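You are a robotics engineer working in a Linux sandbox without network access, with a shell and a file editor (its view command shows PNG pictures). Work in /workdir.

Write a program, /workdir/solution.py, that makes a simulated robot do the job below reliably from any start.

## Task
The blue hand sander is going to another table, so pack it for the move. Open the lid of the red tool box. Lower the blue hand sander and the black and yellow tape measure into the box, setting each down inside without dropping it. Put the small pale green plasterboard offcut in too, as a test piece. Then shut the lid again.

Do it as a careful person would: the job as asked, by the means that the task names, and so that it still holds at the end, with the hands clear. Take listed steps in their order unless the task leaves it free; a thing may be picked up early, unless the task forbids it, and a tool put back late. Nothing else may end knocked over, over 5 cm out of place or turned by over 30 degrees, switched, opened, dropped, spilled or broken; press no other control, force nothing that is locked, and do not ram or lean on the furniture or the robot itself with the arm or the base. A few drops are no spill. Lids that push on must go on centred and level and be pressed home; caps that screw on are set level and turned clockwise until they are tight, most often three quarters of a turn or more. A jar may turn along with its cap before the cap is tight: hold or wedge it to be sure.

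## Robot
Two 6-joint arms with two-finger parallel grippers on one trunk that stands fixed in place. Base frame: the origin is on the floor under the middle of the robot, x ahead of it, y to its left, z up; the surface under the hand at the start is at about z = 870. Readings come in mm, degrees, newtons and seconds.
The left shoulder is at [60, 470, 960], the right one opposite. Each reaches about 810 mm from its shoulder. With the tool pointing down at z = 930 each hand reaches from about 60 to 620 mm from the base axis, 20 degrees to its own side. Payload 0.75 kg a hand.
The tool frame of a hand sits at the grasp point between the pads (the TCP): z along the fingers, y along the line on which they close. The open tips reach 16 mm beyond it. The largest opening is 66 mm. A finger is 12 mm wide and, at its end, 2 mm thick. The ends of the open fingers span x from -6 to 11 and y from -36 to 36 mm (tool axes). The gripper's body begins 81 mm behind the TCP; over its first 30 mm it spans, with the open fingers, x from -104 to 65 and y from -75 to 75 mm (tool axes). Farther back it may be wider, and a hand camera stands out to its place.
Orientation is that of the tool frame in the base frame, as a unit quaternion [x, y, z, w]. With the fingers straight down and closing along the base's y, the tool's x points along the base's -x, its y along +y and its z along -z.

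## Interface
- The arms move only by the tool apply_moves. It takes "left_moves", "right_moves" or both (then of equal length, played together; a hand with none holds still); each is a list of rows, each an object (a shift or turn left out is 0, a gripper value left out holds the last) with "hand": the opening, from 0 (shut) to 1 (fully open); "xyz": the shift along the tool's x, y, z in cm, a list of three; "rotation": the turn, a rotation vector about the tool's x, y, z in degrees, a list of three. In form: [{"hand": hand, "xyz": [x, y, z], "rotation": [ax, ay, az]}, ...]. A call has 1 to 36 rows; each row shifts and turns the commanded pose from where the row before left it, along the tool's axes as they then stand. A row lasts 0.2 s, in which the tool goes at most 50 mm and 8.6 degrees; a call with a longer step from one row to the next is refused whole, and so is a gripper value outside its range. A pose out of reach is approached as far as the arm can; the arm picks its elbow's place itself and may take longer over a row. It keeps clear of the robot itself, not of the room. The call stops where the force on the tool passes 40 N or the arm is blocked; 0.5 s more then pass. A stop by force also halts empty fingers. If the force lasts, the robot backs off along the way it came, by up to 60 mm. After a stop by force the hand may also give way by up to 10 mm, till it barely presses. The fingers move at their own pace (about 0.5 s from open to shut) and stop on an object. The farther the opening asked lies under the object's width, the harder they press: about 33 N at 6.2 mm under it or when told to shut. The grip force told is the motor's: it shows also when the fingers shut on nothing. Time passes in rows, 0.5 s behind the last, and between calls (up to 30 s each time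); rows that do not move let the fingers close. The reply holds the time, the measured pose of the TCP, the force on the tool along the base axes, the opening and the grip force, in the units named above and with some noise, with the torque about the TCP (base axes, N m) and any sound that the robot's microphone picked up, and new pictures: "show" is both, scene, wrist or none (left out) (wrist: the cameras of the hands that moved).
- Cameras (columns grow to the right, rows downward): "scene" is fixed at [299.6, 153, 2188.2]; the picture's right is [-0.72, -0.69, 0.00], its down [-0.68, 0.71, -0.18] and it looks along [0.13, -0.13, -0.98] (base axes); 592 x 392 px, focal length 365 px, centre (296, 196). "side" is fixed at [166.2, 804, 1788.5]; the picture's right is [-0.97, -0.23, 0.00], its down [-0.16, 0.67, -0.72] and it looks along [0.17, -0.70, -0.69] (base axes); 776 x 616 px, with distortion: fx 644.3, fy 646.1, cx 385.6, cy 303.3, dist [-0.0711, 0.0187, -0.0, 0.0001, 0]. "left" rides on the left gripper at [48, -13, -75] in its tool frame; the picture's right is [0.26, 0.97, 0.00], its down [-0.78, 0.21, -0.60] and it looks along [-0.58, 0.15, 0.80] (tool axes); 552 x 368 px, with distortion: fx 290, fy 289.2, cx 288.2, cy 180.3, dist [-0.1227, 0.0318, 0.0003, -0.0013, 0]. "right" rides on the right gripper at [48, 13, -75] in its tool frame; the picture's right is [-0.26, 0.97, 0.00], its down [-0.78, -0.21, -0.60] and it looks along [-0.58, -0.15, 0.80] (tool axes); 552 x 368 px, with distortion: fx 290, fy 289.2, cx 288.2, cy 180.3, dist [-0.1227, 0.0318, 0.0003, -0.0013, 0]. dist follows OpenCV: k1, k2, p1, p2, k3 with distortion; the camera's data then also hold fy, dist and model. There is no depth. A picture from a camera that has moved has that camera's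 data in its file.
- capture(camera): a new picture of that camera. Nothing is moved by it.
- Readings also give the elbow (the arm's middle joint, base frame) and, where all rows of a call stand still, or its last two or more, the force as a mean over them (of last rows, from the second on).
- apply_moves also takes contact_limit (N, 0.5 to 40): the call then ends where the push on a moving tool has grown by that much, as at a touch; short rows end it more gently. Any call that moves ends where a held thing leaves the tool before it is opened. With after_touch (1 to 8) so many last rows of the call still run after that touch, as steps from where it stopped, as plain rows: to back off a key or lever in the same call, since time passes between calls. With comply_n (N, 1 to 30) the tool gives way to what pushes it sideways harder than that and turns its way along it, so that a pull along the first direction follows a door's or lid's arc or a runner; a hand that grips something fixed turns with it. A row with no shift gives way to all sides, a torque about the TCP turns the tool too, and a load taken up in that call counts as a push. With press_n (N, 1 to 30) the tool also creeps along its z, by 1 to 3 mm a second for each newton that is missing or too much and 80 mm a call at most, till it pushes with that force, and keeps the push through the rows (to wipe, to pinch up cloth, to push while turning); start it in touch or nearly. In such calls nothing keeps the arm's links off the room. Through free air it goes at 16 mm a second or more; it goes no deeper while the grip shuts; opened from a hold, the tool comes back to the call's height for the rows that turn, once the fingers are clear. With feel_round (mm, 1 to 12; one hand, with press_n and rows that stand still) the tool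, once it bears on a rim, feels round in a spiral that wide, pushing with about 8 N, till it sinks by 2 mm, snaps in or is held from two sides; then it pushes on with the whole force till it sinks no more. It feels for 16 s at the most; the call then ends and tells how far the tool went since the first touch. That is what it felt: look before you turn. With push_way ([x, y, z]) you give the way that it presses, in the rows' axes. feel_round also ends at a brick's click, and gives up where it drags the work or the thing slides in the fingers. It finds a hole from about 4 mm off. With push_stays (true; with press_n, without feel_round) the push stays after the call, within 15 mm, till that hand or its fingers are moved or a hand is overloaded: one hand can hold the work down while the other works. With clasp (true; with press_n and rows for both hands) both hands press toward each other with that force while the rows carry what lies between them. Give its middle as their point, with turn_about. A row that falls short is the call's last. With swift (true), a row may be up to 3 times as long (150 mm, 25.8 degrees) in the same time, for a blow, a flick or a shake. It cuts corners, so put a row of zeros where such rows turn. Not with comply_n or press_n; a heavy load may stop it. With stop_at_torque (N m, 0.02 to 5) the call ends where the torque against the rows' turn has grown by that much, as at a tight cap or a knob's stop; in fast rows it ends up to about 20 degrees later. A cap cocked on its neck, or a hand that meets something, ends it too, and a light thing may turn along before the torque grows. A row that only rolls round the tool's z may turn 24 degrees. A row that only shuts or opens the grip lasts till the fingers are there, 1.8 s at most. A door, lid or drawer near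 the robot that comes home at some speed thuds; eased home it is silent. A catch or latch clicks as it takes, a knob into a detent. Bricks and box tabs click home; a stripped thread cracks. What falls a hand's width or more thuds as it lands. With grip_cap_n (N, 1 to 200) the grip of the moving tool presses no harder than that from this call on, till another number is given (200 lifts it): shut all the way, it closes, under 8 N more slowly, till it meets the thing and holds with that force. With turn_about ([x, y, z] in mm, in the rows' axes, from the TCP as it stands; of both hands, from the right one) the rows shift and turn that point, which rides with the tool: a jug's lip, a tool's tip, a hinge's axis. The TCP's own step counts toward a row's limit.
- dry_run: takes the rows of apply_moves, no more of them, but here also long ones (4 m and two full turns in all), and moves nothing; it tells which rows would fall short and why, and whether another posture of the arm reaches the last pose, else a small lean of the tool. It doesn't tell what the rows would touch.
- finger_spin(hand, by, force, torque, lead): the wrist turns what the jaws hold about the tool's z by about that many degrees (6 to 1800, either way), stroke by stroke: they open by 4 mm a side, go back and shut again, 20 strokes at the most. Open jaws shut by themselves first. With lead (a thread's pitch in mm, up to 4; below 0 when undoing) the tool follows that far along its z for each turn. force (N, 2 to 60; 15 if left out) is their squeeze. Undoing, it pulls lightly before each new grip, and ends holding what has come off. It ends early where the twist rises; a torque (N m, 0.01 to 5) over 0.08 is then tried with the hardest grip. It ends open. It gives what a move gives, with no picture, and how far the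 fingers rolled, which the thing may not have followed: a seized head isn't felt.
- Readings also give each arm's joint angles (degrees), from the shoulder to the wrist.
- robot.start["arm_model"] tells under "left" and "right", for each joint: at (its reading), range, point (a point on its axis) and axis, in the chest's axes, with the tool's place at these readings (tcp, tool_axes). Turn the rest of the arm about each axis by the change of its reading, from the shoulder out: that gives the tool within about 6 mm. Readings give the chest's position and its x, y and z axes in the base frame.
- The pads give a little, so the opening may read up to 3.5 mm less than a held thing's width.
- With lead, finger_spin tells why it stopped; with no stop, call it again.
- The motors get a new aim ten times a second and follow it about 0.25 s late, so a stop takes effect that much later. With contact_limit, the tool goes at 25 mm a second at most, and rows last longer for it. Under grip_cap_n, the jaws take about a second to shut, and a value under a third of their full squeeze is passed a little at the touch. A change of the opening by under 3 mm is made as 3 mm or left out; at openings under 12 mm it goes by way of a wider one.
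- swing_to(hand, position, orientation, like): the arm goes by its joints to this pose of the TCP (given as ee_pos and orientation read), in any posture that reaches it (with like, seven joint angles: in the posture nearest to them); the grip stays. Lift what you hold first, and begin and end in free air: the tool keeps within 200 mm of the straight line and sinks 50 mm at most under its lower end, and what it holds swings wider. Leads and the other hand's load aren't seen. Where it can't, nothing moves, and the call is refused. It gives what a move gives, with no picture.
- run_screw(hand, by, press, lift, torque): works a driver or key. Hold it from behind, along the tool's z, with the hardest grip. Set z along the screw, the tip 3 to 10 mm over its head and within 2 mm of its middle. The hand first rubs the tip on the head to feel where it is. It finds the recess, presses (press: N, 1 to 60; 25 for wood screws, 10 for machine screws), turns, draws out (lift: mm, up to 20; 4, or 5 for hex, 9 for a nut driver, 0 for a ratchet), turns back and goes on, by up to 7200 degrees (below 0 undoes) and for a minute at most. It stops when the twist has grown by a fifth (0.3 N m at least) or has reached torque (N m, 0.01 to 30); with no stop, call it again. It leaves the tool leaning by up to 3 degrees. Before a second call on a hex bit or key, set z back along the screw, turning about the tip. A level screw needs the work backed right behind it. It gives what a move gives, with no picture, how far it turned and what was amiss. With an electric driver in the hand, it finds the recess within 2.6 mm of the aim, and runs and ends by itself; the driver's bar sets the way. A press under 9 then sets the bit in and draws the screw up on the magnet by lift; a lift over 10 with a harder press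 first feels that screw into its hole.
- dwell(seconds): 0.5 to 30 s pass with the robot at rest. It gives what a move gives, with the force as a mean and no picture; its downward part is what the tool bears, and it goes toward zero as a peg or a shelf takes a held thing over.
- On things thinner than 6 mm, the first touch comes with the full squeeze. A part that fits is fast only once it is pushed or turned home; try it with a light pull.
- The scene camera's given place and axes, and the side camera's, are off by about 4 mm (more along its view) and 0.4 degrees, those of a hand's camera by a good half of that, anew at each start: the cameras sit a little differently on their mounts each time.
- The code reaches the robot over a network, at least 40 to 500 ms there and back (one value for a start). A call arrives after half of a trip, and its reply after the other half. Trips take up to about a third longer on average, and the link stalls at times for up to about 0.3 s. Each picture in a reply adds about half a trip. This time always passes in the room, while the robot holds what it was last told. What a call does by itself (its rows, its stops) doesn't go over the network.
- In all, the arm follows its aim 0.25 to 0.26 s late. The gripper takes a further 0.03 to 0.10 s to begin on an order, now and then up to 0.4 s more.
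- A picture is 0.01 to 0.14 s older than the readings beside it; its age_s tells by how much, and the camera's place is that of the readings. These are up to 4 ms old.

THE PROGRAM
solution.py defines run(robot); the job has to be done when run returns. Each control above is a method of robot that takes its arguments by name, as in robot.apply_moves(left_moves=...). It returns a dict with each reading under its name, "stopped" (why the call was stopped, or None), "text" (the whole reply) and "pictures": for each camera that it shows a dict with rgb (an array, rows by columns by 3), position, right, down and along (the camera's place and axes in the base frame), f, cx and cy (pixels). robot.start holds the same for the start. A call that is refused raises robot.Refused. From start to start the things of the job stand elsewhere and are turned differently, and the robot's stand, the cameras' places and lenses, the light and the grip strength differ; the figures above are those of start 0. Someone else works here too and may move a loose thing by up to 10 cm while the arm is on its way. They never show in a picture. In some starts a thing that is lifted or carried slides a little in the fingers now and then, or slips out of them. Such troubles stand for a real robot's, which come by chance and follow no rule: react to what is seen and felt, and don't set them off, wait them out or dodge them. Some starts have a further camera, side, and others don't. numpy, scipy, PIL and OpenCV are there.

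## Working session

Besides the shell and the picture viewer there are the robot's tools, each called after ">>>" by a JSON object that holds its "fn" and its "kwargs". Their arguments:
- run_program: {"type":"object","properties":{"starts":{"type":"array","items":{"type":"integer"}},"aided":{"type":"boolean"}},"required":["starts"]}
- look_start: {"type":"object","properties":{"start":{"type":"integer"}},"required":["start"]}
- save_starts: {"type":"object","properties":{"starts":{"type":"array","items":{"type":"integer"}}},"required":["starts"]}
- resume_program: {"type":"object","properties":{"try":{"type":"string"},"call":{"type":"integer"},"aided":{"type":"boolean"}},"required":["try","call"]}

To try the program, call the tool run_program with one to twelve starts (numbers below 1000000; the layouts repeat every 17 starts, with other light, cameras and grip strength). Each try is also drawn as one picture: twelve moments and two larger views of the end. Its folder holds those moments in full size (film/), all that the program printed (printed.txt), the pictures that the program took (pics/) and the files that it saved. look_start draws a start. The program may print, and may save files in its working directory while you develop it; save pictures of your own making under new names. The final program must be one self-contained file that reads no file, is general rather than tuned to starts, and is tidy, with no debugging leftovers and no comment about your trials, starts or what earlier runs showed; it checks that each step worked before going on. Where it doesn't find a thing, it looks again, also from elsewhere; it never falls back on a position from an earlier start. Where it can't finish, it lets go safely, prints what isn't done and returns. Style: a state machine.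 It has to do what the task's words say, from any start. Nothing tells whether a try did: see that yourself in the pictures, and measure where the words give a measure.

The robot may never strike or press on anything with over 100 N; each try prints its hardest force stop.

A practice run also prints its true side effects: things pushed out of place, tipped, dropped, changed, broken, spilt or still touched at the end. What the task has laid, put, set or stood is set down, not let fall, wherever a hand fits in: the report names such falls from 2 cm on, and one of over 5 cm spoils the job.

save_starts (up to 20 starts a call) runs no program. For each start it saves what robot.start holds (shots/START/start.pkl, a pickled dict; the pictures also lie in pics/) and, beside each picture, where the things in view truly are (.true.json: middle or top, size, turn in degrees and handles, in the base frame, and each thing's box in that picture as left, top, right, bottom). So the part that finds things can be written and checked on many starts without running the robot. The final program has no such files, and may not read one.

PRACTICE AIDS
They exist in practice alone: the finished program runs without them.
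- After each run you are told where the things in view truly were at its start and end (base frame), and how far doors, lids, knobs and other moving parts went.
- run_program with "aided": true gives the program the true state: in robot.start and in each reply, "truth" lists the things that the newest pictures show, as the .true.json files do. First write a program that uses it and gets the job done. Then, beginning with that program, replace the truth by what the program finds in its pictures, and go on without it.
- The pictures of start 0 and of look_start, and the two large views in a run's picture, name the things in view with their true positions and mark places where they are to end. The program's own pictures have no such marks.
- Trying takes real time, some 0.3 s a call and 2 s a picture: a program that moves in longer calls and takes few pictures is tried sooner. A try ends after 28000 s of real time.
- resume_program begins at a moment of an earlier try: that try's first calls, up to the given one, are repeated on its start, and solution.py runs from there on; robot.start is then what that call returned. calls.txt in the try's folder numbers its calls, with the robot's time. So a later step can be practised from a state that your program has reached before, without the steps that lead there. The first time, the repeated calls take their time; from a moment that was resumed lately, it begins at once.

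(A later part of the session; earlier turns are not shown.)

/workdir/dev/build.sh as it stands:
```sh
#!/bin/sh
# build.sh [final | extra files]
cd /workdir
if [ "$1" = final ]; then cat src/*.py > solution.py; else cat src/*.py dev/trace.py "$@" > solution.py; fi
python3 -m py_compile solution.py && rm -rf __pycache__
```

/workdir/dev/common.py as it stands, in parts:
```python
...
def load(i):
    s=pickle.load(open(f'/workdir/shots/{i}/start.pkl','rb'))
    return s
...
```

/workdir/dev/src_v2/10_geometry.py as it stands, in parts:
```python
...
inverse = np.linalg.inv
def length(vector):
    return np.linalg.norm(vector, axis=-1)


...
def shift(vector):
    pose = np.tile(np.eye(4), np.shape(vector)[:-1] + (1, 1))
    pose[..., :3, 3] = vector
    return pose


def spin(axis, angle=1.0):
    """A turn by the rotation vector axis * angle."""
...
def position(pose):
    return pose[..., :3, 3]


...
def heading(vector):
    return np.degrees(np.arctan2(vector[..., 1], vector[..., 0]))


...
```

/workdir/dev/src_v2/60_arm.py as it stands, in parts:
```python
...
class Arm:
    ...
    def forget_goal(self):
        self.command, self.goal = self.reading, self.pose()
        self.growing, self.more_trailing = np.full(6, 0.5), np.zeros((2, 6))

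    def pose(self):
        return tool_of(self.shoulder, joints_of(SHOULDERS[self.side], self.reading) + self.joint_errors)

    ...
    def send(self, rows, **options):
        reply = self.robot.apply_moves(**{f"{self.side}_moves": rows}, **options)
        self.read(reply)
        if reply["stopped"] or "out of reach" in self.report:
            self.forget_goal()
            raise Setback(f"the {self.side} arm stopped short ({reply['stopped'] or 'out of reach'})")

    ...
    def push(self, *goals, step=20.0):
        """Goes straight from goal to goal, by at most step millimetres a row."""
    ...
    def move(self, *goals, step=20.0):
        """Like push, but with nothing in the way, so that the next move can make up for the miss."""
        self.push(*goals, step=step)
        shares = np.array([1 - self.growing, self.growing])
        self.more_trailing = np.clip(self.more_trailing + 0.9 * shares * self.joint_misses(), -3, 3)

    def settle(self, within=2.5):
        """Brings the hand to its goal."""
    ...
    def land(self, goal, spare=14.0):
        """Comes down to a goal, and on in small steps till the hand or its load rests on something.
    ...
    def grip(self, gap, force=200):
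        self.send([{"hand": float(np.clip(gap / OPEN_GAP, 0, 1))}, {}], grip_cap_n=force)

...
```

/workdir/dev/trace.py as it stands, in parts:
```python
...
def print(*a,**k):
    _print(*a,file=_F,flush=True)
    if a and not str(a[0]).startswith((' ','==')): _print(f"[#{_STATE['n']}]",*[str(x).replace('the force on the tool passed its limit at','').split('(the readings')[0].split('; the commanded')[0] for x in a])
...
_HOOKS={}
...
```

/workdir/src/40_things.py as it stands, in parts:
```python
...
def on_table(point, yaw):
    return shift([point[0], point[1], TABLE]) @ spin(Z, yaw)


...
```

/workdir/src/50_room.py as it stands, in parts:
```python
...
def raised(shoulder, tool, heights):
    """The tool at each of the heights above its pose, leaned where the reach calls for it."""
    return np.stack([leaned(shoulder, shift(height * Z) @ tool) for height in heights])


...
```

>>> {"fn": "run_program", "kwargs": {"starts": [34,35,36,37,38,39,40,41,42,43,44,45], "aided": true}}

```text
start 34: the program ran to its end; ended at 377 s after 193 calls; force stops 0; side effects: none; picture: runs/017_start34/film.png
truly, at the start (base frame, mm): fitter's tool box lid middle [464.0, -23.0, 1037.0], turned to -0.0 degrees (shut 0.0, open 105.0); hand sander middle [462.0, 330.0, 911.0], turned -107.0 degrees; fitter's tool box middle [465.0, -23.0, 931.0], turned -109.0 degrees; tape measure middle [443.0, -432.0, 903.0], turned -113.0 degrees; plasterboard offcut middle [655.0, -442.0, 880.0], turned -29.0 degrees; steel pipe middle [577.0, 522.0, 902.0], turned -90.0 degrees
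truly, at the end (base frame, mm): fitter's tool box lid middle [464.0, -20.0, 1037.0], turned to -0.0 degrees (shut 0.0, open 105.0); hand sander middle [463.0, 64.0, 915.0], turned -108.0 degrees; fitter's tool box middle [465.0, -20.0, 931.0], turned -108.0 degrees; tape measure middle [498.0, -56.0, 907.0], turned -154.0 degrees; plasterboard offcut middle [445.0, -142.0, 880.0], turned -95.0 degrees; steel pipe middle [577.0, 522.0, 902.0], turned -90.0 degrees
truly, parts that move: fitter's tool box lid turns from 0 (shut) to 105 (open) degrees: -0 at the start, -0 to 105 on the way, -0 at the end
[#193] done: the sander, the tape measure and the offcut are in the box, and its lid is shut
raise_lid pick set_down pick set_down pick set_down take_open_lid finish t=376.7

start 35: the program ran to its end; ended at 395 s after 247 calls; force stops 0; side effects: none; picture: runs/017_start35/film.png
truly, at the start (base frame, mm): fitter's tool box lid middle [448.0, 41.0, 1037.0], turned to -0.0 degrees (shut 0.0, open 105.0); hand sander middle [462.0, 420.0, 911.0], turned 142.0 degrees; fitter's tool box middle [449.0, 41.0, 931.0], turned -85.0 degrees; tape measure middle [538.0, -342.0, 903.0], turned 75.0 degrees; plasterboard offcut middle [643.0, -345.0, 880.0], turned -106.0 degrees; steel pipe middle [527.0, 572.0, 902.0], turned -90.0 degrees
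truly, at the end (base frame, mm): fitter's tool box lid middle [454.0, 45.0, 1037.0], turned to -0.0 degrees (shut 0.0, open 105.0); hand sander middle [408.0, 129.0, 915.0], turned 97.0 degrees; fitter's tool box middle [455.0, 45.0, 931.0], turned -83.0 degrees; tape measure middle [495.0, 11.0, 907.0], turned 65.0 degrees; plasterboard offcut middle [459.0, -68.0, 880.0], turned -128.0 degrees; steel pipe middle [527.0, 572.0, 902.0], turned -90.0 degrees
truly, parts that move: fitter's tool box lid turns from 0 (shut) to 105 (open) degrees: -0 at the start, -0 to 105 on the way, -0 at the end
[#247] done: the sander, the tape measure and the offcut are in the box, and its lid is shut
pick set_down pick set_down raise_lid pick set_down pick set_down pick set_down take_open_lid finish t=394.5

start 36: the program ran to its end; ended at 372 s after 196 calls; force stops 0; side effects: none; picture: runs/017_start36/film.png
truly, at the start (base frame, mm): fitter's tool box lid middle [418.0, -46.0, 1037.0], turned to -0.0 degrees (shut 0.0, open 105.0); hand sander middle [390.0, 271.0, 911.0], turned 173.0 degrees; fitter's tool box middle [419.0, -46.0, 931.0], turned -91.0 degrees; tape measure middle [502.0, -336.0, 903.0], turned 57.0 degrees; plasterboard offcut middle [617.0, -373.0, 880.0], turned 143.0 degrees; steel pipe middle [527.0, 522.0, 902.0], turned -90.0 degrees
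truly, at the end (base frame, mm): fitter's tool box lid middle [427.0, -48.0, 1037.0], turned to -0.0 degrees (shut 0.0, open 105.0); hand sander middle [392.0, 43.0, 915.0], turned 88.0 degrees; fitter's tool box middle [428.0, -48.0, 931.0], turned -91.0 degrees; tape measure middle [465.0, -84.0, 907.0], turned 41.0 degrees; plasterboard offcut middle [411.0, -164.0, 880.0], turned 58.0 degrees; steel pipe middle [527.0, 522.0, 902.0], turned -90.0 degrees
truly, parts that move: fitter's tool box lid turns from 0 (shut) to 105 (open) degrees: -0 at the start, -0 to 105 on the way, -0 at the end
[#196] done: the sander, the tape measure and the offcut are in the box, and its lid is shut
raise_lid pick set_down pick set_down pick set_down take_open_lid finish t=371.2

start 37: the program ran to its end; ended at 371 s after 218 calls; force stops 0; side effects: none; picture: runs/017_start37/film.png
truly, at the start (base frame, mm): fitter's tool box lid middle [419.0, 10.0, 1037.0], turned to -0.0 degrees (shut 0.0, open 105.0); hand sander middle [449.0, 328.0, 911.0], turned -174.0 degrees; fitter's tool box middle [420.0, 10.0, 931.0], turned -82.0 degrees; tape measure middle [335.0, -369.0, 903.0], turned -72.0 degrees; plasterboard offcut middle [672.0, -339.0, 880.0], turned -68.0 degrees; steel pipe middle [527.0, 522.0, 902.0], turned -90.0 degrees
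truly, at the end (base frame, mm): fitter's tool box lid middle [429.0, 9.0, 1037.0], turned to -0.0 degrees (shut 0.0, open 105.0); hand sander middle [390.0, 93.0, 915.0], turned 99.0 degrees; fitter's tool box middle [430.0, 9.0, 931.0], turned -82.0 degrees; tape measure middle [478.0, -18.0, 907.0], turned -127.0 degrees; plasterboard offcut middle [438.0, -109.0, 880.0], turned -127.0 degrees; steel pipe middle [527.0, 522.0, 902.0], turned -90.0 degrees
truly, parts that move: fitter's tool box lid turns from 0 (shut) to 105 (open) degrees: -0 at the start, -0 to 105 on the way, -0 at the end
[#218] done: the sander, the tape measure and the offcut are in the box, and its lid is shut
drag raise_lid pick set_down pick set_down pick set_down take_open_lid finish t=370.5

start 38: the program ran to its end; ended at 453 s after 228 calls; force stops 0; side effects: none; picture: runs/017_start38/film.png
truly, at the start (base frame, mm): fitter's tool box lid middle [411.0, -89.0, 1037.0], turned to -0.0 degrees (shut 0.0, open 105.0); hand sander middle [391.0, 343.0, 911.0], turned -21.0 degrees; fitter's tool box middle [412.0, -89.0, 931.0], turned -87.0 degrees; tape measure middle [383.0, -456.0, 903.0], turned -154.0 degrees; plasterboard offcut middle [624.0, -307.0, 880.0], turned -107.0 degrees; steel pipe middle [527.0, 472.0, 902.0], turned -90.0 degrees
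truly, at the end (base frame, mm): fitter's tool box lid middle [414.0, -82.0, 1037.0], turned to -0.0 degrees (shut 0.0, open 105.0); hand sander middle [380.0, 3.0, 915.0], turned -87.0 degrees; fitter's tool box middle [415.0, -82.0, 931.0], turned -87.0 degrees; tape measure middle [457.0, -106.0, 907.0], turned -134.0 degrees; plasterboard offcut middle [405.0, -200.0, 880.0], turned -133.0 degrees; steel pipe middle [527.0, 472.0, 902.0], turned -90.0 degrees
truly, parts that move: fitter's tool box lid turns from 0 (shut) to 105 (open) degrees: -0 at the start, -0 to 105 on the way, -0 at the end
[#228] done: the sander, the tape measure and the offcut are in the box, and its lid is shut
pick set_down raise_lid pick set_down pick set_down pick set_down take_open_lid finish t=452.2

start 39: the program ran to its end; ended at 410 s after 207 calls; force stops 0; side effects: none; picture: runs/017_start39/film.png
truly, at the start (base frame, mm): fitter's tool box lid middle [438.0, -90.0, 1037.0], turned to -0.0 degrees (shut 0.0, open 105.0); hand sander middle [417.0, 277.0, 911.0], turned 139.0 degrees; fitter's tool box middle [439.0, -90.0, 931.0], turned -79.0 degrees; tape measure middle [542.0, -366.0, 903.0], turned -41.0 degrees; plasterboard offcut middle [665.0, -301.0, 880.0], turned 2.0 degrees; steel pipe middle [527.0, 472.0, 902.0], turned -90.0 degrees
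truly, at the end (base frame, mm): fitter's tool box lid middle [441.0, -80.0, 1037.0], turned to -0.0 degrees (shut 0.0, open 105.0); hand sander middle [398.0, 0.0, 915.0], turned 102.0 degrees; fitter's tool box middle [442.0, -80.0, 931.0], turned -79.0 degrees; tape measure middle [486.0, -107.0, 907.0], turned 55.0 degrees; plasterboard offcut middle [709.0, -240.0, 880.0], turned -7.0 degrees; steel pipe middle [527.0, 472.0, 902.0], turned -90.0 degrees
truly, parts that move: fitter's tool box lid turns from 0 (shut) to 105 (open) degrees: -0 at the start, -0 to 105 on the way, -0 at the end
[#38] approach: the hand can't get at the plasterboard offcut
[#207] not done: the plasterboard offcut is not in the box
pick set_down recover raise_lid pick set_down pick set_down take_open_lid give_up t=409.7

start 40: the program ran to its end; ended at 370 s after 212 calls; force stops 0; side effects: none; picture: runs/017_start40/film.png
truly, at the start (base frame, mm): fitter's tool box lid middle [469.0, -70.0, 1037.0], turned to -0.0 degrees (shut 0.0, open 105.0); hand sander middle [442.0, 225.0, 911.0], turned -16.0 degrees; fitter's tool box middle [470.0, -70.0, 931.0], turned -90.0 degrees; tape measure middle [442.0, -454.0, 903.0], turned -83.0 degrees; plasterboard offcut middle [639.0, -328.0, 880.0], turned -7.0 degrees; steel pipe middle [527.0, 472.0, 902.0], turned -90.0 degrees
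truly, at the end (base frame, mm): fitter's tool box lid middle [466.0, -67.0, 1037.0], turned to -0.0 degrees (shut 0.0, open 105.0); hand sander middle [435.0, 23.0, 915.0], turned -90.0 degrees; fitter's tool box middle [467.0, -67.0, 931.0], turned -90.0 degrees; tape measure middle [502.0, -86.0, 907.0], turned 44.0 degrees; plasterboard offcut middle [451.0, -170.0, 880.0], turned 44.0 degrees; steel pipe middle [527.0, 472.0, 902.0], turned -90.0 degrees
truly, parts that move: fitter's tool box lid turns from 0 (shut) to 105 (open) degrees: -0 at the start, -0 to 105 on the way, -0 at the end
[#212] done: the sander, the tape measure and the offcut are in the box, and its lid is shut
drag raise_lid pick set_down pick set_down pick set_down take_open_lid finish t=369.4

start 41: the program ran to its end; ended at 446 s after 235 calls; force stops 0; side effects: none; picture: runs/017_start41/film.png
truly, at the start (base frame, mm): fitter's tool box lid middle [372.0, -100.0, 1037.0], turned to -0.0 degrees (shut 0.0, open 105.0); hand sander middle [359.0, 277.0, 911.0], turned 45.0 degrees; fitter's tool box middle [373.0, -100.0, 931.0], turned -89.0 degrees; tape measure middle [293.0, -348.0, 903.0], turned 26.0 degrees; plasterboard offcut middle [650.0, -468.0, 880.0], turned 27.0 degrees; steel pipe middle [477.0, 472.0, 902.0], turned -90.0 degrees
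truly, at the end (base frame, mm): fitter's tool box lid middle [378.0, -103.0, 1037.0], turned to -0.0 degrees (shut 0.0, open 105.0); hand sander middle [349.0, -18.0, 915.0], turned -92.0 degrees; fitter's tool box middle [379.0, -103.0, 931.0], turned -91.0 degrees; tape measure middle [415.0, -132.0, 907.0], turned 57.0 degrees; plasterboard offcut middle [362.0, -209.0, 880.0], turned 58.0 degrees; steel pipe middle [477.0, 472.0, 902.0], turned -90.0 degrees
truly, parts that move: fitter's tool box lid turns from 0 (shut) to 105 (open) degrees: -0 at the start, -0 to 105 on the way, -0 at the end
[#235] done: the sander, the tape measure and the offcut are in the box, and its lid is shut
pick set_down raise_lid pick set_down pick set_down pick set_down take_open_lid finish t=445.6

start 42: the program ran to its end; ended at 328 s after 159 calls; force stops 0; side effects: none; picture: runs/017_start42/film.png
truly, at the start (base frame, mm): fitter's tool box lid middle [401.0, -1.0, 1037.0], turned to -0.0 degrees (shut 0.0, open 105.0); hand sander middle [395.0, 401.0, 911.0], turned -62.0 degrees; fitter's tool box middle [402.0, -1.0, 931.0], turned -81.0 degrees; tape measure middle [493.0, -399.0, 903.0], turned -18.0 degrees; plasterboard offcut middle [654.0, -355.0, 880.0], turned -46.0 degrees; steel pipe middle [527.0, 572.0, 902.0], turned -90.0 degrees
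truly, at the end (base frame, mm): fitter's tool box lid middle [404.0, -3.0, 1037.0], turned to -0.0 degrees (shut 0.0, open 105.0); hand sander middle [359.0, 79.0, 915.0], turned -81.0 degrees; fitter's tool box middle [405.0, -3.0, 931.0], turned -81.0 degrees; tape measure middle [445.0, -26.0, 907.0], turned 53.0 degrees; plasterboard offcut middle [720.0, -355.0, 880.0], turned -47.0 degrees; steel pipe middle [527.0, 572.0, 902.0], turned -90.0 degrees
truly, parts that move: fitter's tool box lid turns from 0 (shut) to 105 (open) degrees: -0 at the start, -0 to 105 on the way, -0 at the end
[#9] approach: the plasterboard offcut is not where it was expected
[#159] not done: the plasterboard offcut is not in the box
recover raise_lid pick set_down pick set_down take_open_lid give_up t=327.5

start 43: the program ran to its end; ended at 426 s after 260 calls; force stops 0; side effects: none; picture: runs/017_start43/film.png
truly, at the start (base frame, mm): fitter's tool box lid middle [370.0, -119.0, 1037.0], turned to -0.0 degrees (shut 0.0, open 105.0); hand sander middle [388.0, 211.0, 911.0], turned -172.0 degrees; fitter's tool box middle [371.0, -119.0, 931.0], turned -104.0 degrees; tape measure middle [326.0, -495.0, 903.0], turned -92.0 degrees; plasterboard offcut middle [598.0, -311.0, 880.0], turned 77.0 degrees; steel pipe middle [477.0, 472.0, 902.0], turned -90.0 degrees
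truly, at the end (base frame, mm): fitter's tool box lid middle [382.0, -120.0, 1037.0], turned to -0.0 degrees (shut 0.0, open 105.0); hand sander middle [375.0, -34.0, 915.0], turned -105.0 degrees; fitter's tool box middle [383.0, -121.0, 931.0], turned -104.0 degrees; plasterboard offcut middle [343.0, -233.0, 880.0], turned -137.0 degrees; steel pipe middle [477.0, 472.0, 902.0], turned -90.0 degrees
truly, parts that move: fitter's tool box lid turns from 0 (shut) to 105 (open) degrees: -0 at the start, -0 to 105 on the way, -0 at the end
[#13] pick: the plasterboard offcut has moved
[#260] done: the sander, the tape measure and the offcut are in the box, and its lid is shut
pick recover pick set_down raise_lid pick set_down pick set_down pick set_down take_open_lid finish t=425.7

start 44: the program ran to its end; ended at 422 s after 220 calls; force stops 0; side effects: none; picture: runs/017_start44/film.png
truly, at the start (base frame, mm): fitter's tool box lid middle [437.0, -44.0, 1037.0], turned to -0.0 degrees (shut 0.0, open 105.0); hand sander middle [500.0, 284.0, 911.0], turned -50.0 degrees; fitter's tool box middle [438.0, -44.0, 931.0], turned -102.0 degrees; tape measure middle [400.0, -341.0, 903.0], turned 55.0 degrees; plasterboard offcut middle [651.0, -441.0, 880.0], turned 75.0 degrees; steel pipe middle [577.0, 472.0, 902.0], turned -90.0 degrees
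truly, at the end (base frame, mm): fitter's tool box lid middle [438.0, -38.0, 1037.0], turned to -0.0 degrees (shut 0.0, open 105.0); hand sander middle [423.0, 51.0, 915.0], turned -100.0 degrees; fitter's tool box middle [439.0, -38.0, 931.0], turned -100.0 degrees; tape measure middle [474.0, -67.0, 907.0], turned 34.0 degrees; plasterboard offcut middle [404.0, -149.0, 880.0], turned -131.0 degrees; steel pipe middle [577.0, 472.0, 902.0], turned -90.0 degrees
truly, parts that move: fitter's tool box lid turns from 0 (shut) to 105 (open) degrees: -0 at the start, -0 to 105 on the way, -0 at the end
[#220] done: the sander, the tape measure and the offcut are in the box, and its lid is shut
drag raise_lid pick set_down pick set_down pick set_down take_open_lid finish t=421.0

start 45: the program ran to its end; ended at 415 s after 198 calls; force stops 0; side effects: none; picture: runs/017_start45/film.png
truly, at the start (base frame, mm): fitter's tool box lid middle [393.0, -76.0, 1037.0], turned to -0.0 degrees (shut 0.0, open 105.0); hand sander middle [454.0, 261.0, 911.0], turned -109.0 degrees; fitter's tool box middle [394.0, -76.0, 931.0], turned -91.0 degrees; tape measure middle [309.0, -413.0, 903.0], turned 26.0 degrees; plasterboard offcut middle [644.0, -341.0, 880.0], turned -130.0 degrees; steel pipe middle [477.0, 472.0, 902.0], turned -90.0 degrees
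truly, at the end (base frame, mm): fitter's tool box lid middle [400.0, -71.0, 1037.0], turned to -0.0 degrees (shut 0.0, open 105.0); hand sander middle [367.0, 18.0, 915.0], turned -91.0 degrees; fitter's tool box middle [401.0, -71.0, 931.0], turned -91.0 degrees; tape measure middle [436.0, -102.0, 907.0], turned 42.0 degrees; plasterboard offcut middle [412.0, -205.0, 880.0], turned 102.0 degrees; steel pipe middle [477.0, 472.0, 902.0], turned -90.0 degrees
truly, parts that move: fitter's tool box lid turns from 0 (shut) to 105 (open) degrees: -0 at the start, -0 to 105 on the way, -0 at the end
[#198] done: the sander, the tape measure and the offcut are in the box, and its lid is shut
raise_lid pick set_down pick set_down pick set_down take_open_lid finish t=413.7
```

```bash
cd /workdir/dev; for s in 39 42; do grep -v "^   #" ../runs/017_start$s/trace.txt | sed '/== raise_lid/,$d' | cut -c1-150; done; cat /tmp/mc_rnd.txt /tmp/mc_mov.txt | cut -c1-230
```

```text
== survey #0
  #1 box True [437. -93. 870.] 10.8 0 q0.98 m138 x[ 0.1 -0.   0.   0.   0.  -0.2  0.4]
   hand sander True [413. 274. 870.] 139.2 False
   tape measure True [ 541. -369.  870.] 141.7 False
   plasterboard offcut True [ 664. -304.  870.] 3.1 False
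== calibrate #1
  calibrated left [0.2 2.5 0.4] [ 0.   0.  -0.  -2.5  0.  -4.2] q0.84 m174 x[28.4 11.9  0.6  0.3 -0.9  4.7 -0. ]
  calibrated right [-2.9 -3.6 -1.1] [-0.   0.   0.  -0.3 -0.3 -1.4] q0.83 m172 x[-15.3   7.8  -1.6  -1.1  -0.3   6.6   0. ]
== decide #7
  no move for plasterboard offcut False 5.0
  no move for plasterboard offcut False 5.0
  move plasterboard offcut False 5.0 tilt 45 joints [ 10.  64.  40.  42.  50. -66.] pull [ -79.  -115.6    0. ]
  move tape measure False 5.0 tilt 6 joints [10. 45. 57.  5. 82. 48.] spot [ 410. -490.  870.] 180.0
== approach #7
  #9 sight 6.671122598655591 [ 538. -366.  875.] 138.2 q0.78 m48 x[-2.1  2.4  5.  -1.4 -0.7 -3.5]
== pick #9
  #12 sight 2.5756535971472823 [ 540. -366.  877.] 139.5 q0.74 m47 x[ 1.2 -0.1  2.2  0.1  0.1  1.3]
== carry #20
  #21 box True [437. -93. 870.] 10.8 0 q0.98 m139 x[-0.2  0.1 -0.   0.   0.   0.   0.4]
== set_down #22
== survey #32
  #34 box True [437. -93. 870.] 10.8 0 q0.98 m139 x[0.2 0.  0.  0.  0.  0.  0. ]
   hand sander True [413. 274. 870.] 139.1 False
   tape measure True [ 413. -491.  870.] -1.0 False
   plasterboard offcut True [ 663. -303.  870.] 2.1 False
== decide #34
  move plasterboard offcut False 5.0 tilt 45 joints [ 10.  64.  40.  42.  50. -66.] pull [ -78.9 -115.6    0. ]
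== approach #34
  #36 sight 34.686592190075196 [ 684. -276.  872.] 3.2 q0.90 m71 x[20.9 27.4  2.  -1.   0.1  1.1]
  move plasterboard offcut False 5.0 tilt 50 joints [ 13.  68.  34.  41.  41. -58.] pull [ -94.6 -103.2    0. ]
  #38 sight 26.738699427632675 [ 697. -252.  872.] -2.9 q0.91 m65 x[12.7 23.2  0.5 -1.3  1.  -6. ]
  no move for plasterboard offcut False 5.0
approach: the hand can't get at the plasterboard offcut
== recover #38
== survey #45
  #47 box True [437. -93. 870.] 10.8 0 q0.98 m138 x[-0.2 -0.  -0.   0.   0.  -0.   0.5]
   hand sander True [413. 274. 870.] 139.1 False
   tape measure True [ 413. -490.  870.] -0.3 False
   plasterboard offcut True [ 708. -241.  870.] -5.7 False
== decide #47
  no move for plasterboard offcut False 5.0
  no move for plasterboard offcut False 5.0
  no move for plasterboard offcut False 5.0
  no move for plasterboard offcut False 5.0
  no move for plasterboard offcut False 5.0
  no move for plasterboard offcut False 5.0
== survey #0
  #1 box True [408.  -3. 870.] 8.8 0 q0.95 m145 x[ 3.3  1.6  0.  -0.  -0.  -0.1  1.4]
   hand sander True [404. 399. 870.] -62.5 False
   tape measure True [ 499. -404.  870.] 158.3 False
   plasterboard offcut True [ 663. -362.  870.] -49.2 False
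== calibrate #1
  calibrated left [-3.1 -7.8 -1.4] [ 0.   0.   0.   2.3 -0.5 -1.5] q0.83 m176 x[-3.   1.9  2.3 -1.6  2.9  5.3  0. ]
  calibrated right [ 5.3  1.5 -6.5] [-0.   0.  -0.  -0.9  0.5 -0.7] q0.88 m173 x[ 9.8  6.6 12.7  2.4  1.8 -8.1  0. ]
== decide #7
  move plasterboard offcut False 5.0 tilt 24 joints [ 18.  62.  34. -23.  75.  71.] spot [ 500. -580.  870.] 0.0
== approach #7
   plasterboard offcut False [ 663. -362.  870.] -49.2 False
  #9 sight the plasterboard offcut is not where it was expected [ 663. -362.  870.] -49.2 q0.91 m49 x[10.8 11.5  3.1 -0.6  0.5 -7. ]
approach: the plasterboard offcut is not where it was expected
== recover #9
== survey #16
  #18 box True [408.  -3. 870.] 8.8 0 q0.95 m145 x[-1.7  0.7  0.  -0.  -0.  -0.   1.6]
   hand sander True [404. 399. 870.] -62.3 False
   tape measure True [ 498. -402.  870.] -19.3 False
   plasterboard offcut True [ 729. -362.  870.] -47.5 False
== decide #18
  no move for plasterboard offcut False 5.0
  no move for plasterboard offcut False 5.0
  no move for plasterboard offcut False 5.0
  no move for plasterboard offcut False 5.0
  no move for plasterboard offcut False 5.0
  no move for plasterboard offcut False 5.0
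143 ok box [ 403. -100.] -2 [374. 282.] -77 [ 544. -368.] 169 [ 646. -437.] -154 open Ps(117,18) Pt(20,21,tip) Po(86,22) shut
164 ok box [ 420. -115.] -16 [366. 239.] -49 [ 492. -409.] -16 [ 636. -397.] -114 open Ps(81,16) Pt(23,21,tip) Po(50,16) shut
166 ok box [409. -95.] -7 [496. 279.] -14 [ 415. -357.] -21 [ 593. -495.] 173 open Ps(104,18) Pt(24,23,tip) Po(85,21) shut
197 ok box [ 470. -116.] -20 [374. 393.] 30 [ 300. -453.] -83 [ 680. -324.] 47 stages(129,129) stages(129,129) stages(129,129) stages(129,129) stages(129,129) stages(129,129) open Ps(99,4) Pt(98,22) drago140 Po(35,22) shut
215 ok box [458. -64.] -7 [389. 253.] -133 [ 542. -340.] -6 [ 692. -490.] -167 open Ps(81,18) Pt(23,19,tip) Po(60,16) shut
225 ok box [405.   3.] -6 [494. 328.] 21 [ 359. -399.] -154 [ 631. -300.] -53 stageo(9,42) open Ps(65,18) Pt(99,22) Po(89,22) shut
Counter({'ok': 160}) margins [ 4. 13. 18. 18.] time 12.5
Counter({'open': 160, 'shut': 160, 'stageo': 78, 'drag': 52, 'stages': 7, 'staget': 1})
```

```bash
cd /workdir/dev && cat /tmp/mc_mov.txt | cut -c1-230; cat > x2.py <<'E'
def _true(j):
    for t in j.robot.capture(camera='scene')['truth']:
        if t['name']=='plasterboard offcut' and t['centre'][1]>-520 and t['centre'][0]<800 and t['size'][0]<80: return on_table(t['centre'],t['yaw'])@shift(4*Z)
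def _press(j):
    arm,thing=j.arm,j.thing
    for name,gap,out,depth,tilt,far in (('deep',24,0,22,45,40),('force',24,0,0,45,40),('back',24,0,10,45,-60),('shut',0,0,14,45,40),('edge',33,1,8,48,60)):
        thing.pose=_true(j); before=position(thing.pose)
        arm.grip(gap)
        top=position(thing.pose)+thing.high[2]*Z
        along=shift(top)@spin(Z,heading(arm.shoulder-top))
        extent=np.abs((inverse(thing.pose)@along)[:2,0])@thing.high[:2]
        tool=along@shift(3*Z-out*((extent+6)*X+5*Z))@spin(Y,180+tilt)@spin(Z,180)@shift(-13*Z)
        way=along[:3,0]*far
        try:
            arm.move(*raised(arm.shoulder,tool,(30,))); arm.settle(); h=arm.land(tool)
            if name=='force':
                R=arm.command[:3,:3]
                arm.send([{},{},{},{}]*2+[{'xyz':(R.T@way/80).tolist()}]*8,press_n=10,push_way=(R.T@-Z).tolist()); arm.forget_goal()
            else:
                arm.push(shift(-depth*Z)@arm.goal)
                arm.push(shift(way)@arm.goal,step=7)
        except Setback as e: print(e)
        arm.move(*raised(arm.shoulder,arm.pose(),(30,60)))
        print(name,'landed',round(h),'wanted',way.round(),'went',position(_true(j))-before)
    raise SystemExit
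_HOOKS['drag']=_press
E
./build.sh dev/x2.py
```

```text
(no output)
```

>>> {"fn": "run_program", "kwargs": {"starts": [33,37], "aided": true}}

```text
start 33: the program ran to its end; ended at 101 s after 82 calls; force stops 0; side effects: none; picture: runs/018_start33/film.png
truly, at the start (base frame, mm): fitter's tool box lid middle [464.0, -73.0, 1037.0], turned to -0.0 degrees (shut 0.0, open 105.0); hand sander middle [503.0, 276.0, 911.0], turned 17.0 degrees; fitter's tool box middle [465.0, -73.0, 931.0], turned -88.0 degrees; tape measure middle [391.0, -465.0, 903.0], turned 0.0 degrees; plasterboard offcut middle [719.0, -457.0, 880.0], turned -62.0 degrees; steel pipe middle [577.0, 422.0, 902.0], turned -90.0 degrees
truly, at the end (base frame, mm): fitter's tool box lid middle [464.0, -73.0, 1037.0], turned to -0.0 degrees (shut 0.0, open 105.0); hand sander middle [503.0, 276.0, 911.0], turned 17.0 degrees; fitter's tool box middle [465.0, -73.0, 931.0], turned -88.0 degrees; tape measure middle [391.0, -465.0, 903.0], turned 0.0 degrees; plasterboard offcut middle [686.0, -456.0, 880.0], turned -60.0 degrees; plaster flake middle [881.0, -391.0, 877.0], turned 153.0 degrees; plasterboard offcut middle [887.0, -545.0, 880.0], turned -70.0 degrees; rubble lump middle [881.0, -572.0, 898.0], turned -90.0 degrees; plaster crumb middle [859.0, -200.0, 879.0], turned -40.0 degrees; plaster crumb middle [974.0, -300.0, 878.0], turned 50.0 degrees; plaster flake middle [990.0, -691.0, 877.0], turned 44.0 degrees; red roll cradle middle [831.0, -796.0, 949.0], turned -68.0 degrees; plaster flake middle [1090.0, -560.0, 877.0], turned 111.0 degrees; steel pipe middle [577.0, 422.0, 902.0], turned -90.0 degrees; plaster flake middle [1100.0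, -400.0, 877.0], turned -90.0 degrees; plaster crumb middle [1068.0, -242.0, 879.0], turned 60.0 degrees
truly, parts that move: fitter's tool box lid turns from 0 (shut) to 105 (open) degrees: -0 at the start, -0 to -0 on the way, -0 at the end
[#23] deep landed 9 wanted [-40.  -0.   0.] went [2. 0. 0.]
[#37] force landed 9 wanted [-40.  -0.   0.] went [3. 0. 0.]
[#49] back landed 9 wanted [60.  1. -0.] went [63.  0.  0.]
[#62] shut landed 9 wanted [-40.  -0.   0.] went [-45.   0.   0.]
[#82] edge landed 2 wanted [-60.  -1.   0.] went [-56.   1.   0.]
[#82] EXIT
drag t=100.9

start 37: the program ran to its end; ended at 64 s after 45 calls; force stops 0; side effects: none; picture: runs/018_start37/film.png
truly, at the start (base frame, mm): fitter's tool box lid middle [419.0, 10.0, 1037.0], turned to -0.0 degrees (shut 0.0, open 105.0); hand sander middle [449.0, 328.0, 911.0], turned -174.0 degrees; fitter's tool box middle [420.0, 10.0, 931.0], turned -82.0 degrees; tape measure middle [335.0, -369.0, 903.0], turned -72.0 degrees; plasterboard offcut middle [672.0, -339.0, 880.0], turned -68.0 degrees; steel pipe middle [527.0, 522.0, 902.0], turned -90.0 degrees
truly, at the end (base frame, mm): 
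truly, parts that move: fitter's tool box lid turns from 0 (shut) to 105 (open) degrees: -0 at the start, -0 to -0 on the way, -0 at the end
[#30] deep landed 1 wanted [-39.  -8.   0.] went [1. 0. 0.]
[#45] Traceback (most recent call last):
  File "solution.py", line 1533, in run
    try: Job(_Robot(robot)).run()
         ~~~~~~~~~~~~~~~~~~~~~~^^
  File "solution.py", line 875, in run
    state = state()
  File "solution.py", line 1527, in g
    if name in _HOOKS: _HOOKS[name](s)
                       ~~~~~~~~~~~~^^^
  File "solution.py", line 1560, in _press
    print(name,'landed',round(h),'wanted',way.round(),'went',position(_true(j))-before)
                                                             ~~~~~~~~^^^^^^^^^^
  File "solution.py", line 45, in position
    return pose[..., :3, 3]
           ~~~~^^^^^^^^^^^^
TypeError: 'NoneType' object is not subscriptable

drag t=63.3
```

```bash
cd /workdir/dev && sed -n '/== drag/,$p' ../runs/018_start33/trace.txt | grep -v "land<\|travel\|grip<\|settle" | cut -c1-130; python3 - <<'E'
import pickle,numpy as np
from scipy.spatial.transform import Rotation
log=[x for x in pickle.load(open('/workdir/runs/018_start33/log.pkl','rb'))[1] if x[0]!='state']
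for n in (19,20,21,46,47,58,59,60,61,79,80,81):
    m,k,r=log[n-1]
    z=Rotation.from_quat(r['right_orientation']).as_matrix()[:,2]
    print(n,r['right_ee_pos'],round(np.degrees(np.arccos(-z[2]))),r['right_finger_gap'],[t['centre'] for t in r.get('truth',[]) if t['name']=='plasterboard offcut' and t['centre'][1]>-500])
E
ps aux | grep mc.py | head -3
```

```text
== drag #9
   #12 t28 r _press n4 p[ 707. -458.  924.] e[-3.2 -1.3 -3.8] r0.7 lag-3.2 g24.2 F[-24   0  -1]
   #19 t34 r relax<land n1 p[ 713. -456.  908.] e[0.8 0.1 0.5] r0.4 lag3.3 g24.2 F[ 5 -1  5]
   #20 t35 r _press n2 p[ 719. -456.  907.] e[ 6.6  0.5 21.5] r2.6 lag24.0 g24.2 F[ 9  1 14]
   #21 t37 r _press n6 p[ 677. -456.  906.] e[ 5.   0.5 21. ] r2.4 lag-2.1 g24.2 F[15  0  4]
   #22 t39 r _press n5 p[ 677. -455.  966.] e[-0.   0.8 -0.1] r0.6 lag-28.5 g24.2 F[ -3   0 -10]
deep landed 9 wanted [-40.  -0.   0.] went [2. 0. 0.]
   #26 t42 r _press n3 p[ 712. -454.  931.] e[0.5 3.  2.7] r0.5 lag-2.4 g24.2 F[-24   0  -2]
   #34 t49 r relax<land n1 p[ 714. -457.  907.] e[ 0.1 -0.2  0. ] r0.3 lag3.1 g24.2 F[-8  0  6]
   #35 t53 r _press n16 p[ 683. -458.  906.] e[-31.2  -1.1  -1.1] r2.8 lag1.9 g24.2 F[18  1 14]
   #36 t54 r _press n4 p[ 675. -459.  938.] e[ -7.4  -1.2 -28.6] r3.4 lag-53.2 g24.2 F[ -3   0 -10]
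force landed 9 wanted [-40.  -0.   0.] went [3. 0. 0.]
   #40 t57 r _press n3 p[ 712. -459.  910.] e[ -2.9  -1.7 -18.3] r1.4 lag-29.4 g24.2 F[-24   1  -1]
   #45 t62 r relax<land n1 p[ 708. -458.  907.] e[-1.3  0.2  0.5] r0.7 lag-7.7 g24.2 F[26  2 10]
   #46 t63 r _press n1 p[ 708. -458.  907.] e[-1.6  0.1 10.2] r1.3 lag1.8 g24.2 F[17  1 16]
   #47 t66 r _press n9 p[ 770. -458.  907.] e[ 0.1 -0.2 10.3] r1.0 lag-20.2 g24.2 F[-33   0   4]
   #48 t67 r _press n6 p[ 768. -456.  966.] e[-1.5  1.5 -0.7] r0.2 lag-67.3 g24.2 F[-2  1 -8]
back landed 9 wanted [60.  1. -0.] went [63.  0.  0.]
   #52 t70 r _press n3 p[ 778. -455.  934.] e[-0.1  2.3  5.7] r0.7 lag-33.2 g0.0 F[-33   1  -2]
   #58 t76 r relax<land n1 p[ 772. -457.  907.] e[-2.4 -0.1  0.2] r0.1 lag-4.1 g0.0 F[35 -1 15]
   #59 t77 r _press n1 p[ 772. -458.  907.] e[-2.5 -0.2 13.7] r0.8 lag9.3 g0.0 F[23  0 20]
   #60 t79 r _press n6 p[ 733. -458.  907.] e[-2.2  0.2 14.4] r1.1 lag-21.8 g0.0 F[28  1  7]
   #61 t80 r _press n5 p[ 735. -459.  968.] e[ 2.6 -1.2  0.3] r0.2 lag-61.2 g0.0 F[-4  1 -9]
shut landed 9 wanted [-40.  -0.   0.] went [-45.   0.   0.]
   #65 t84 r _press n5 p[ 774. -459.  916.] e[-3.7 -2.1 -7.1] r0.9 lag-31.6 g33.0 F[-34   1  -2]
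   #78 t96 r relax<land n1 p[ 776. -457.  895.] e[-0.4  0.1  0.2] r0.5 lag-24.2 g32.8 F[29  1  8]
   #79 t97 r _press n1 p[ 776. -457.  894.] e[-0.4  0.1  7.9] r0.9 lag-16.5 g32.8 F[22  0 12]
   #80 t99 r _press n9 p[ 718. -457.  895.] e[1.7 0.8 8.4] r0.9 lag-38.1 g33.2 F[24  0  0]
   #81 t101 r _press n4 p[ 719. -457.  952.] e[ 1.1  0.4 -2.9] r0.3 lag-57.8 g33.0 F[-4 -1 -8]
edge landed 2 wanted [-60.  -1.   0.] went [-56.   1.   0.]
EXIT
19 [718.0, -462.9, 903.5] 45 24.2 [[720.0, -457.0, 880.0]]
20 [723.9, -462.5, 902.4] 47 24.2 [[720.0, -457.0, 880.0]]
21 [682.3, -462.9, 901.9] 47 24.2 [[721.0, -457.0, 880.0]]
46 [712.9, -464.5, 902.5] 45 24.2 [[725.0, -457.0, 880.0]]
47 [774.5, -464.2, 902.6] 45 24.2 [[787.0, -457.0, 880.0]]
58 [777.2, -464.1, 902.7] 44 0.0 [[784.0, -457.0, 880.0]]
59 [777.1, -464.2, 902.2] 45 0.0 [[784.0, -457.0, 880.0]]
60 [737.5, -464.2, 902.8] 45 0.0 [[745.0, -457.0, 880.0]]
61 [740.1, -465.3, 963.1] 45 0.0 [[742.0, -457.0, 880.0]]
79 [781.1, -464.0, 889.9] 48 32.8 [[742.0, -457.0, 880.0]]
80 [723.3, -463.9, 890.4] 48 33.2 [[687.0, -456.0, 880.0]]
81 [724.4, -463.4, 947.5] 48 33.0 [[686.0, -456.0, 880.0]]
```

```bash
cd /workdir/dev && cat > x2.py <<'E'
def _true(j):
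    for cam in ('right','scene','side'):
        for t in j.robot.capture(camera=cam)['truth']:
            if t['name']=='plasterboard offcut' and length(np.subtract(t['centre'],position(j.thing.pose)))<90 and t['size'][0]<80: return on_table(t['centre'],t['yaw'])@shift(4*Z)
def _press(j):
    arm,thing=j.arm,j.thing
    for gap,near,depth,tilt,far,turn in ((0,0,8,45,60,0),(0,0,10,45,-60,0),(0,12,14,45,60,0),(0,0,10,45,-60,0),(0,0,14,48,60,50),(0,0,10,45,-60,50),(12,0,14,45,60,0),(0,0,14,30,60,0)):
        thing.pose=_true(j); before=position(thing.pose); yaw=heading(thing.pose[:3,0])
        arm.grip(gap)
        top=position(thing.pose)+thing.high[2]*Z
        along=shift(top)@spin(Z,heading(arm.shoulder-top))
        tool=along@shift(3*Z+near*X)@spin(Y,180+tilt)@spin(Z,180)@shift(-13*Z)
        way=(along@spin(Z,turn))[:3,0]*far
        try:
            arm.more_trailing*=0
            arm.move(*raised(arm.shoulder,tool,(30,))); arm.settle(); h=arm.land(tool)
            arm.push(shift(-depth*Z)@arm.goal)
            arm.push(shift(way)@arm.goal,step=7)
        except Setback as e: print(e)
        arm.move(*raised(arm.shoulder,arm.pose(),(30,60)))
        now=_true(j)
        print('g',gap,'near',near,'depth',depth,'tilt',tilt,'landed',round(h),'wanted',way[:2].round(),'went',(position(now)-before)[:2],round(heading(now[:3,0])-yaw))
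    raise SystemExit
_HOOKS['drag']=_press
E
./build.sh dev/x2.py
```

```text
(no output)
```

>>> {"fn": "run_program", "kwargs": {"starts": [33,37,44], "aided": true}}

```text
start 33: the program ran to its end; ended at 245 s after 165 calls; force stops 3, the hardest at 40 N; side effects: none; picture: runs/019_start33/film.png
truly, at the start (base frame, mm): fitter's tool box lid middle [464.0, -73.0, 1037.0], turned to -0.0 degrees (shut 0.0, open 105.0); hand sander middle [503.0, 276.0, 911.0], turned 17.0 degrees; fitter's tool box middle [465.0, -73.0, 931.0], turned -88.0 degrees; tape measure middle [391.0, -465.0, 903.0], turned 0.0 degrees; plasterboard offcut middle [719.0, -457.0, 880.0], turned -62.0 degrees; steel pipe middle [577.0, 422.0, 902.0], turned -90.0 degrees
truly, at the end (base frame, mm): fitter's tool box lid middle [464.0, -73.0, 1037.0], turned to -0.0 degrees (shut 0.0, open 105.0); hand sander middle [503.0, 276.0, 911.0], turned 17.0 degrees; fitter's tool box middle [465.0, -73.0, 931.0], turned -88.0 degrees; tape measure middle [391.0, -465.0, 903.0], turned 0.0 degrees; plasterboard offcut middle [791.0, -456.0, 880.0], turned -61.0 degrees; steel pipe middle [577.0, 422.0, 902.0], turned -90.0 degrees
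truly, parts that move: fitter's tool box lid turns from 0 (shut) to 105 (open) degrees: -0 at the start, -0 to -0 on the way, -0 at the end
[#24] g 0 near 0 depth 8 tilt 45 landed 9 wanted [-60.  -1.] went [3. 0.] 0
[#39] g 0 near 0 depth 10 tilt 45 landed 9 wanted [60.  1.] went [55.  0.] 0
[#53] g 0 near 12 depth 14 tilt 45 landed 9 wanted [-60.  -1.] went [4. 1.] 0
[#67] drag: the right arm stopped short (stopped in row 7 (right hand):  40 N 
[#73] recover: the right arm stopped short (stopped in row 3 (right hand):  40 N 
[#79] recover: the right arm stopped short (stopped in row 3 (right hand):  40 N 
[#88] survey: the right arm stopped short (out of reach)
[#95] survey: the right arm stopped short (out of reach)
[#102] survey: the right arm stopped short (out of reach)
[#109] survey: the right arm stopped short (out of reach)
[#120] raise_lid: the right arm stopped short (out of reach)
[#129] survey: the right arm stopped short (out of reach)
[#136] survey: the right arm stopped short (out of reach)
[#143] survey: the right arm stopped short (out of reach)
[#155] raise_lid: the right arm stopped short (out of reach)
[#164] survey: the right arm stopped short (out of reach)
[#165] park: the right arm stopped short (out of reach)
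[#165] not done: the hand sander is not in the box; the tape measure is not in the box; the plasterboard offcut is not in the box
drag recover recover recover recover recover recover recover raise_lid recover recover recover recover raise_lid recover give_up t=244.5

start 37: the program ran to its end; ended at 163 s after 145 calls; force stops 0; side effects: none; picture: runs/019_start37/film.png
truly, at the start (base frame, mm): fitter's tool box lid middle [419.0, 10.0, 1037.0], turned to -0.0 degrees (shut 0.0, open 105.0); hand sander middle [449.0, 328.0, 911.0], turned -174.0 degrees; fitter's tool box middle [420.0, 10.0, 931.0], turned -82.0 degrees; tape measure middle [335.0, -369.0, 903.0], turned -72.0 degrees; plasterboard offcut middle [672.0, -339.0, 880.0], turned -68.0 degrees; steel pipe middle [527.0, 522.0, 902.0], turned -90.0 degrees
truly, at the end (base frame, mm): fitter's tool box lid middle [419.0, 10.0, 1037.0], turned to -0.0 degrees (shut 0.0, open 105.0); hand sander middle [449.0, 328.0, 911.0], turned -174.0 degrees; fitter's tool box middle [420.0, 10.0, 931.0], turned -82.0 degrees; tape measure middle [335.0, -369.0, 903.0], turned -72.0 degrees; plasterboard offcut middle [634.0, -338.0, 880.0], turned -69.0 degrees; plaster flake middle [831.0, -291.0, 877.0], turned 153.0 degrees; plasterboard offcut middle [837.0, -445.0, 880.0], turned -70.0 degrees; rubble lump middle [831.0, -472.0, 898.0], turned -90.0 degrees; plaster crumb middle [809.0, -100.0, 879.0], turned -40.0 degrees; plaster crumb middle [924.0, -200.0, 878.0], turned 50.0 degrees; steel pipe middle [527.0, 522.0, 902.0], turned -90.0 degrees; red roll cradle middle [781.0, -696.0, 949.0], turned -68.0 degrees; plaster flake middle [940.0, -591.0, 877.0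], turned 44.0 degrees; plaster flake middle [1050.0, -300.0, 877.0], turned -90.0 degrees; plaster flake middle [1040.0, -460.0, 877.0], turned 111.0 degrees; plaster crumb middle [894.0, 2.0, 879.0], turned 0.0 degrees
truly, parts that move: fitter's tool box lid turns from 0 (shut) to 105 (open) degrees: -0 at the start, -0 to -0 on the way, -0 at the end
[#29] g 0 near 0 depth 8 tilt 45 landed 1 wanted [-59. -11.] went [1. 0.] 0
[#46] g 0 near 0 depth 10 tilt 45 landed 1 wanted [59. 11.] went [4. 2.] -1
[#62] g 0 near 12 depth 14 tilt 45 landed 1 wanted [-59. -11.] went [2. 0.] 0
[#79] g 0 near 0 depth 10 tilt 45 landed 1 wanted [59. 11.] went [5. 1.] -1
[#94] g 0 near 0 depth 14 tilt 48 landed 2 wanted [-29. -52.] went [ 0. -1.] 0
[#111] g 0 near 0 depth 10 tilt 45 landed 2 wanted [29. 52.] went [ 1. 10.] 1
[#126] g 12 near 0 depth 14 tilt 45 landed 1 wanted [-59. -12.] went [3. 1.] 0
[#145] g 0 near 0 depth 14 tilt 30 landed -1 wanted [-59. -12.] went [-54. -12.] 0
[#145] EXIT
drag t=162.7

start 44: the program ran to its end; ended at 188 s after 136 calls; force stops 0; side effects: none; picture: runs/019_start44/film.png
truly, at the start (base frame, mm): fitter's tool box lid middle [437.0, -44.0, 1037.0], turned to -0.0 degrees (shut 0.0, open 105.0); hand sander middle [500.0, 284.0, 911.0], turned -50.0 degrees; fitter's tool box middle [438.0, -44.0, 931.0], turned -102.0 degrees; tape measure middle [400.0, -341.0, 903.0], turned 55.0 degrees; plasterboard offcut middle [651.0, -441.0, 880.0], turned 75.0 degrees; steel pipe middle [577.0, 472.0, 902.0], turned -90.0 degrees
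truly, at the end (base frame, mm): fitter's tool box lid middle [437.0, -44.0, 1037.0], turned to -0.0 degrees (shut 0.0, open 105.0); hand sander middle [500.0, 284.0, 911.0], turned -50.0 degrees; fitter's tool box middle [438.0, -44.0, 931.0], turned -102.0 degrees; tape measure middle [400.0, -341.0, 903.0], turned 55.0 degrees; plasterboard offcut middle [799.0, -403.0, 880.0], turned 86.0 degrees; plaster flake middle [881.0, -341.0, 877.0], turned 153.0 degrees; plasterboard offcut middle [887.0, -495.0, 880.0], turned -70.0 degrees; rubble lump middle [881.0, -522.0, 898.0], turned -90.0 degrees; plaster crumb middle [859.0, -150.0, 879.0], turned -40.0 degrees; plaster crumb middle [974.0, -250.0, 878.0], turned 50.0 degrees; plaster flake middle [990.0, -641.0, 877.0], turned 44.0 degrees; red roll cradle middle [831.0, -746.0, 949.0], turned -68.0 degrees; steel pipe middle [577.0, 472.0, 902.0], turned -90.0 degrees; plaster flake middle [1090.0, -510.0, 877.0], turned 111.0 degrees; plaster flake middle [1100.0, -350.0, 877.0], turned -90.0 degrees; plaster crumb middle [1068.0, -192.0, 879.0], turned 60.0 degrees
truly, parts that move: fitter's tool box lid turns from 0 (shut) to 105 (open) degrees: -0 at the start, -0 to -0 on the way, -0 at the end
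[#25] g 0 near 0 depth 8 tilt 45 landed 7 wanted [-60.  -3.] went [-10.   5.] 12
[#40] g 0 near 0 depth 10 tilt 45 landed 7 wanted [60.  4.] went [63.  4.] 0
[#54] g 0 near 12 depth 14 tilt 45 landed 7 wanted [-60.  -4.] went [3. 0.] 0
[#70] g 0 near 0 depth 10 tilt 45 landed 7 wanted [60.  4.] went [64.  1.] 0
[#86] g 0 near 0 depth 14 tilt 48 landed 8 wanted [-36. -48.] went [0. 0.] 0
[#101] g 0 near 0 depth 10 tilt 45 landed 7 wanted [36. 48.] went [27. 27.] -1
[#118] g 12 near 0 depth 14 tilt 45 landed 7 wanted [-60.  -5.] went [-1.  1.] 0
[#136] g 0 near 0 depth 14 tilt 30 landed 4 wanted [-60.  -6.] went [2. 0.] 0
[#136] EXIT
drag t=187.8
```

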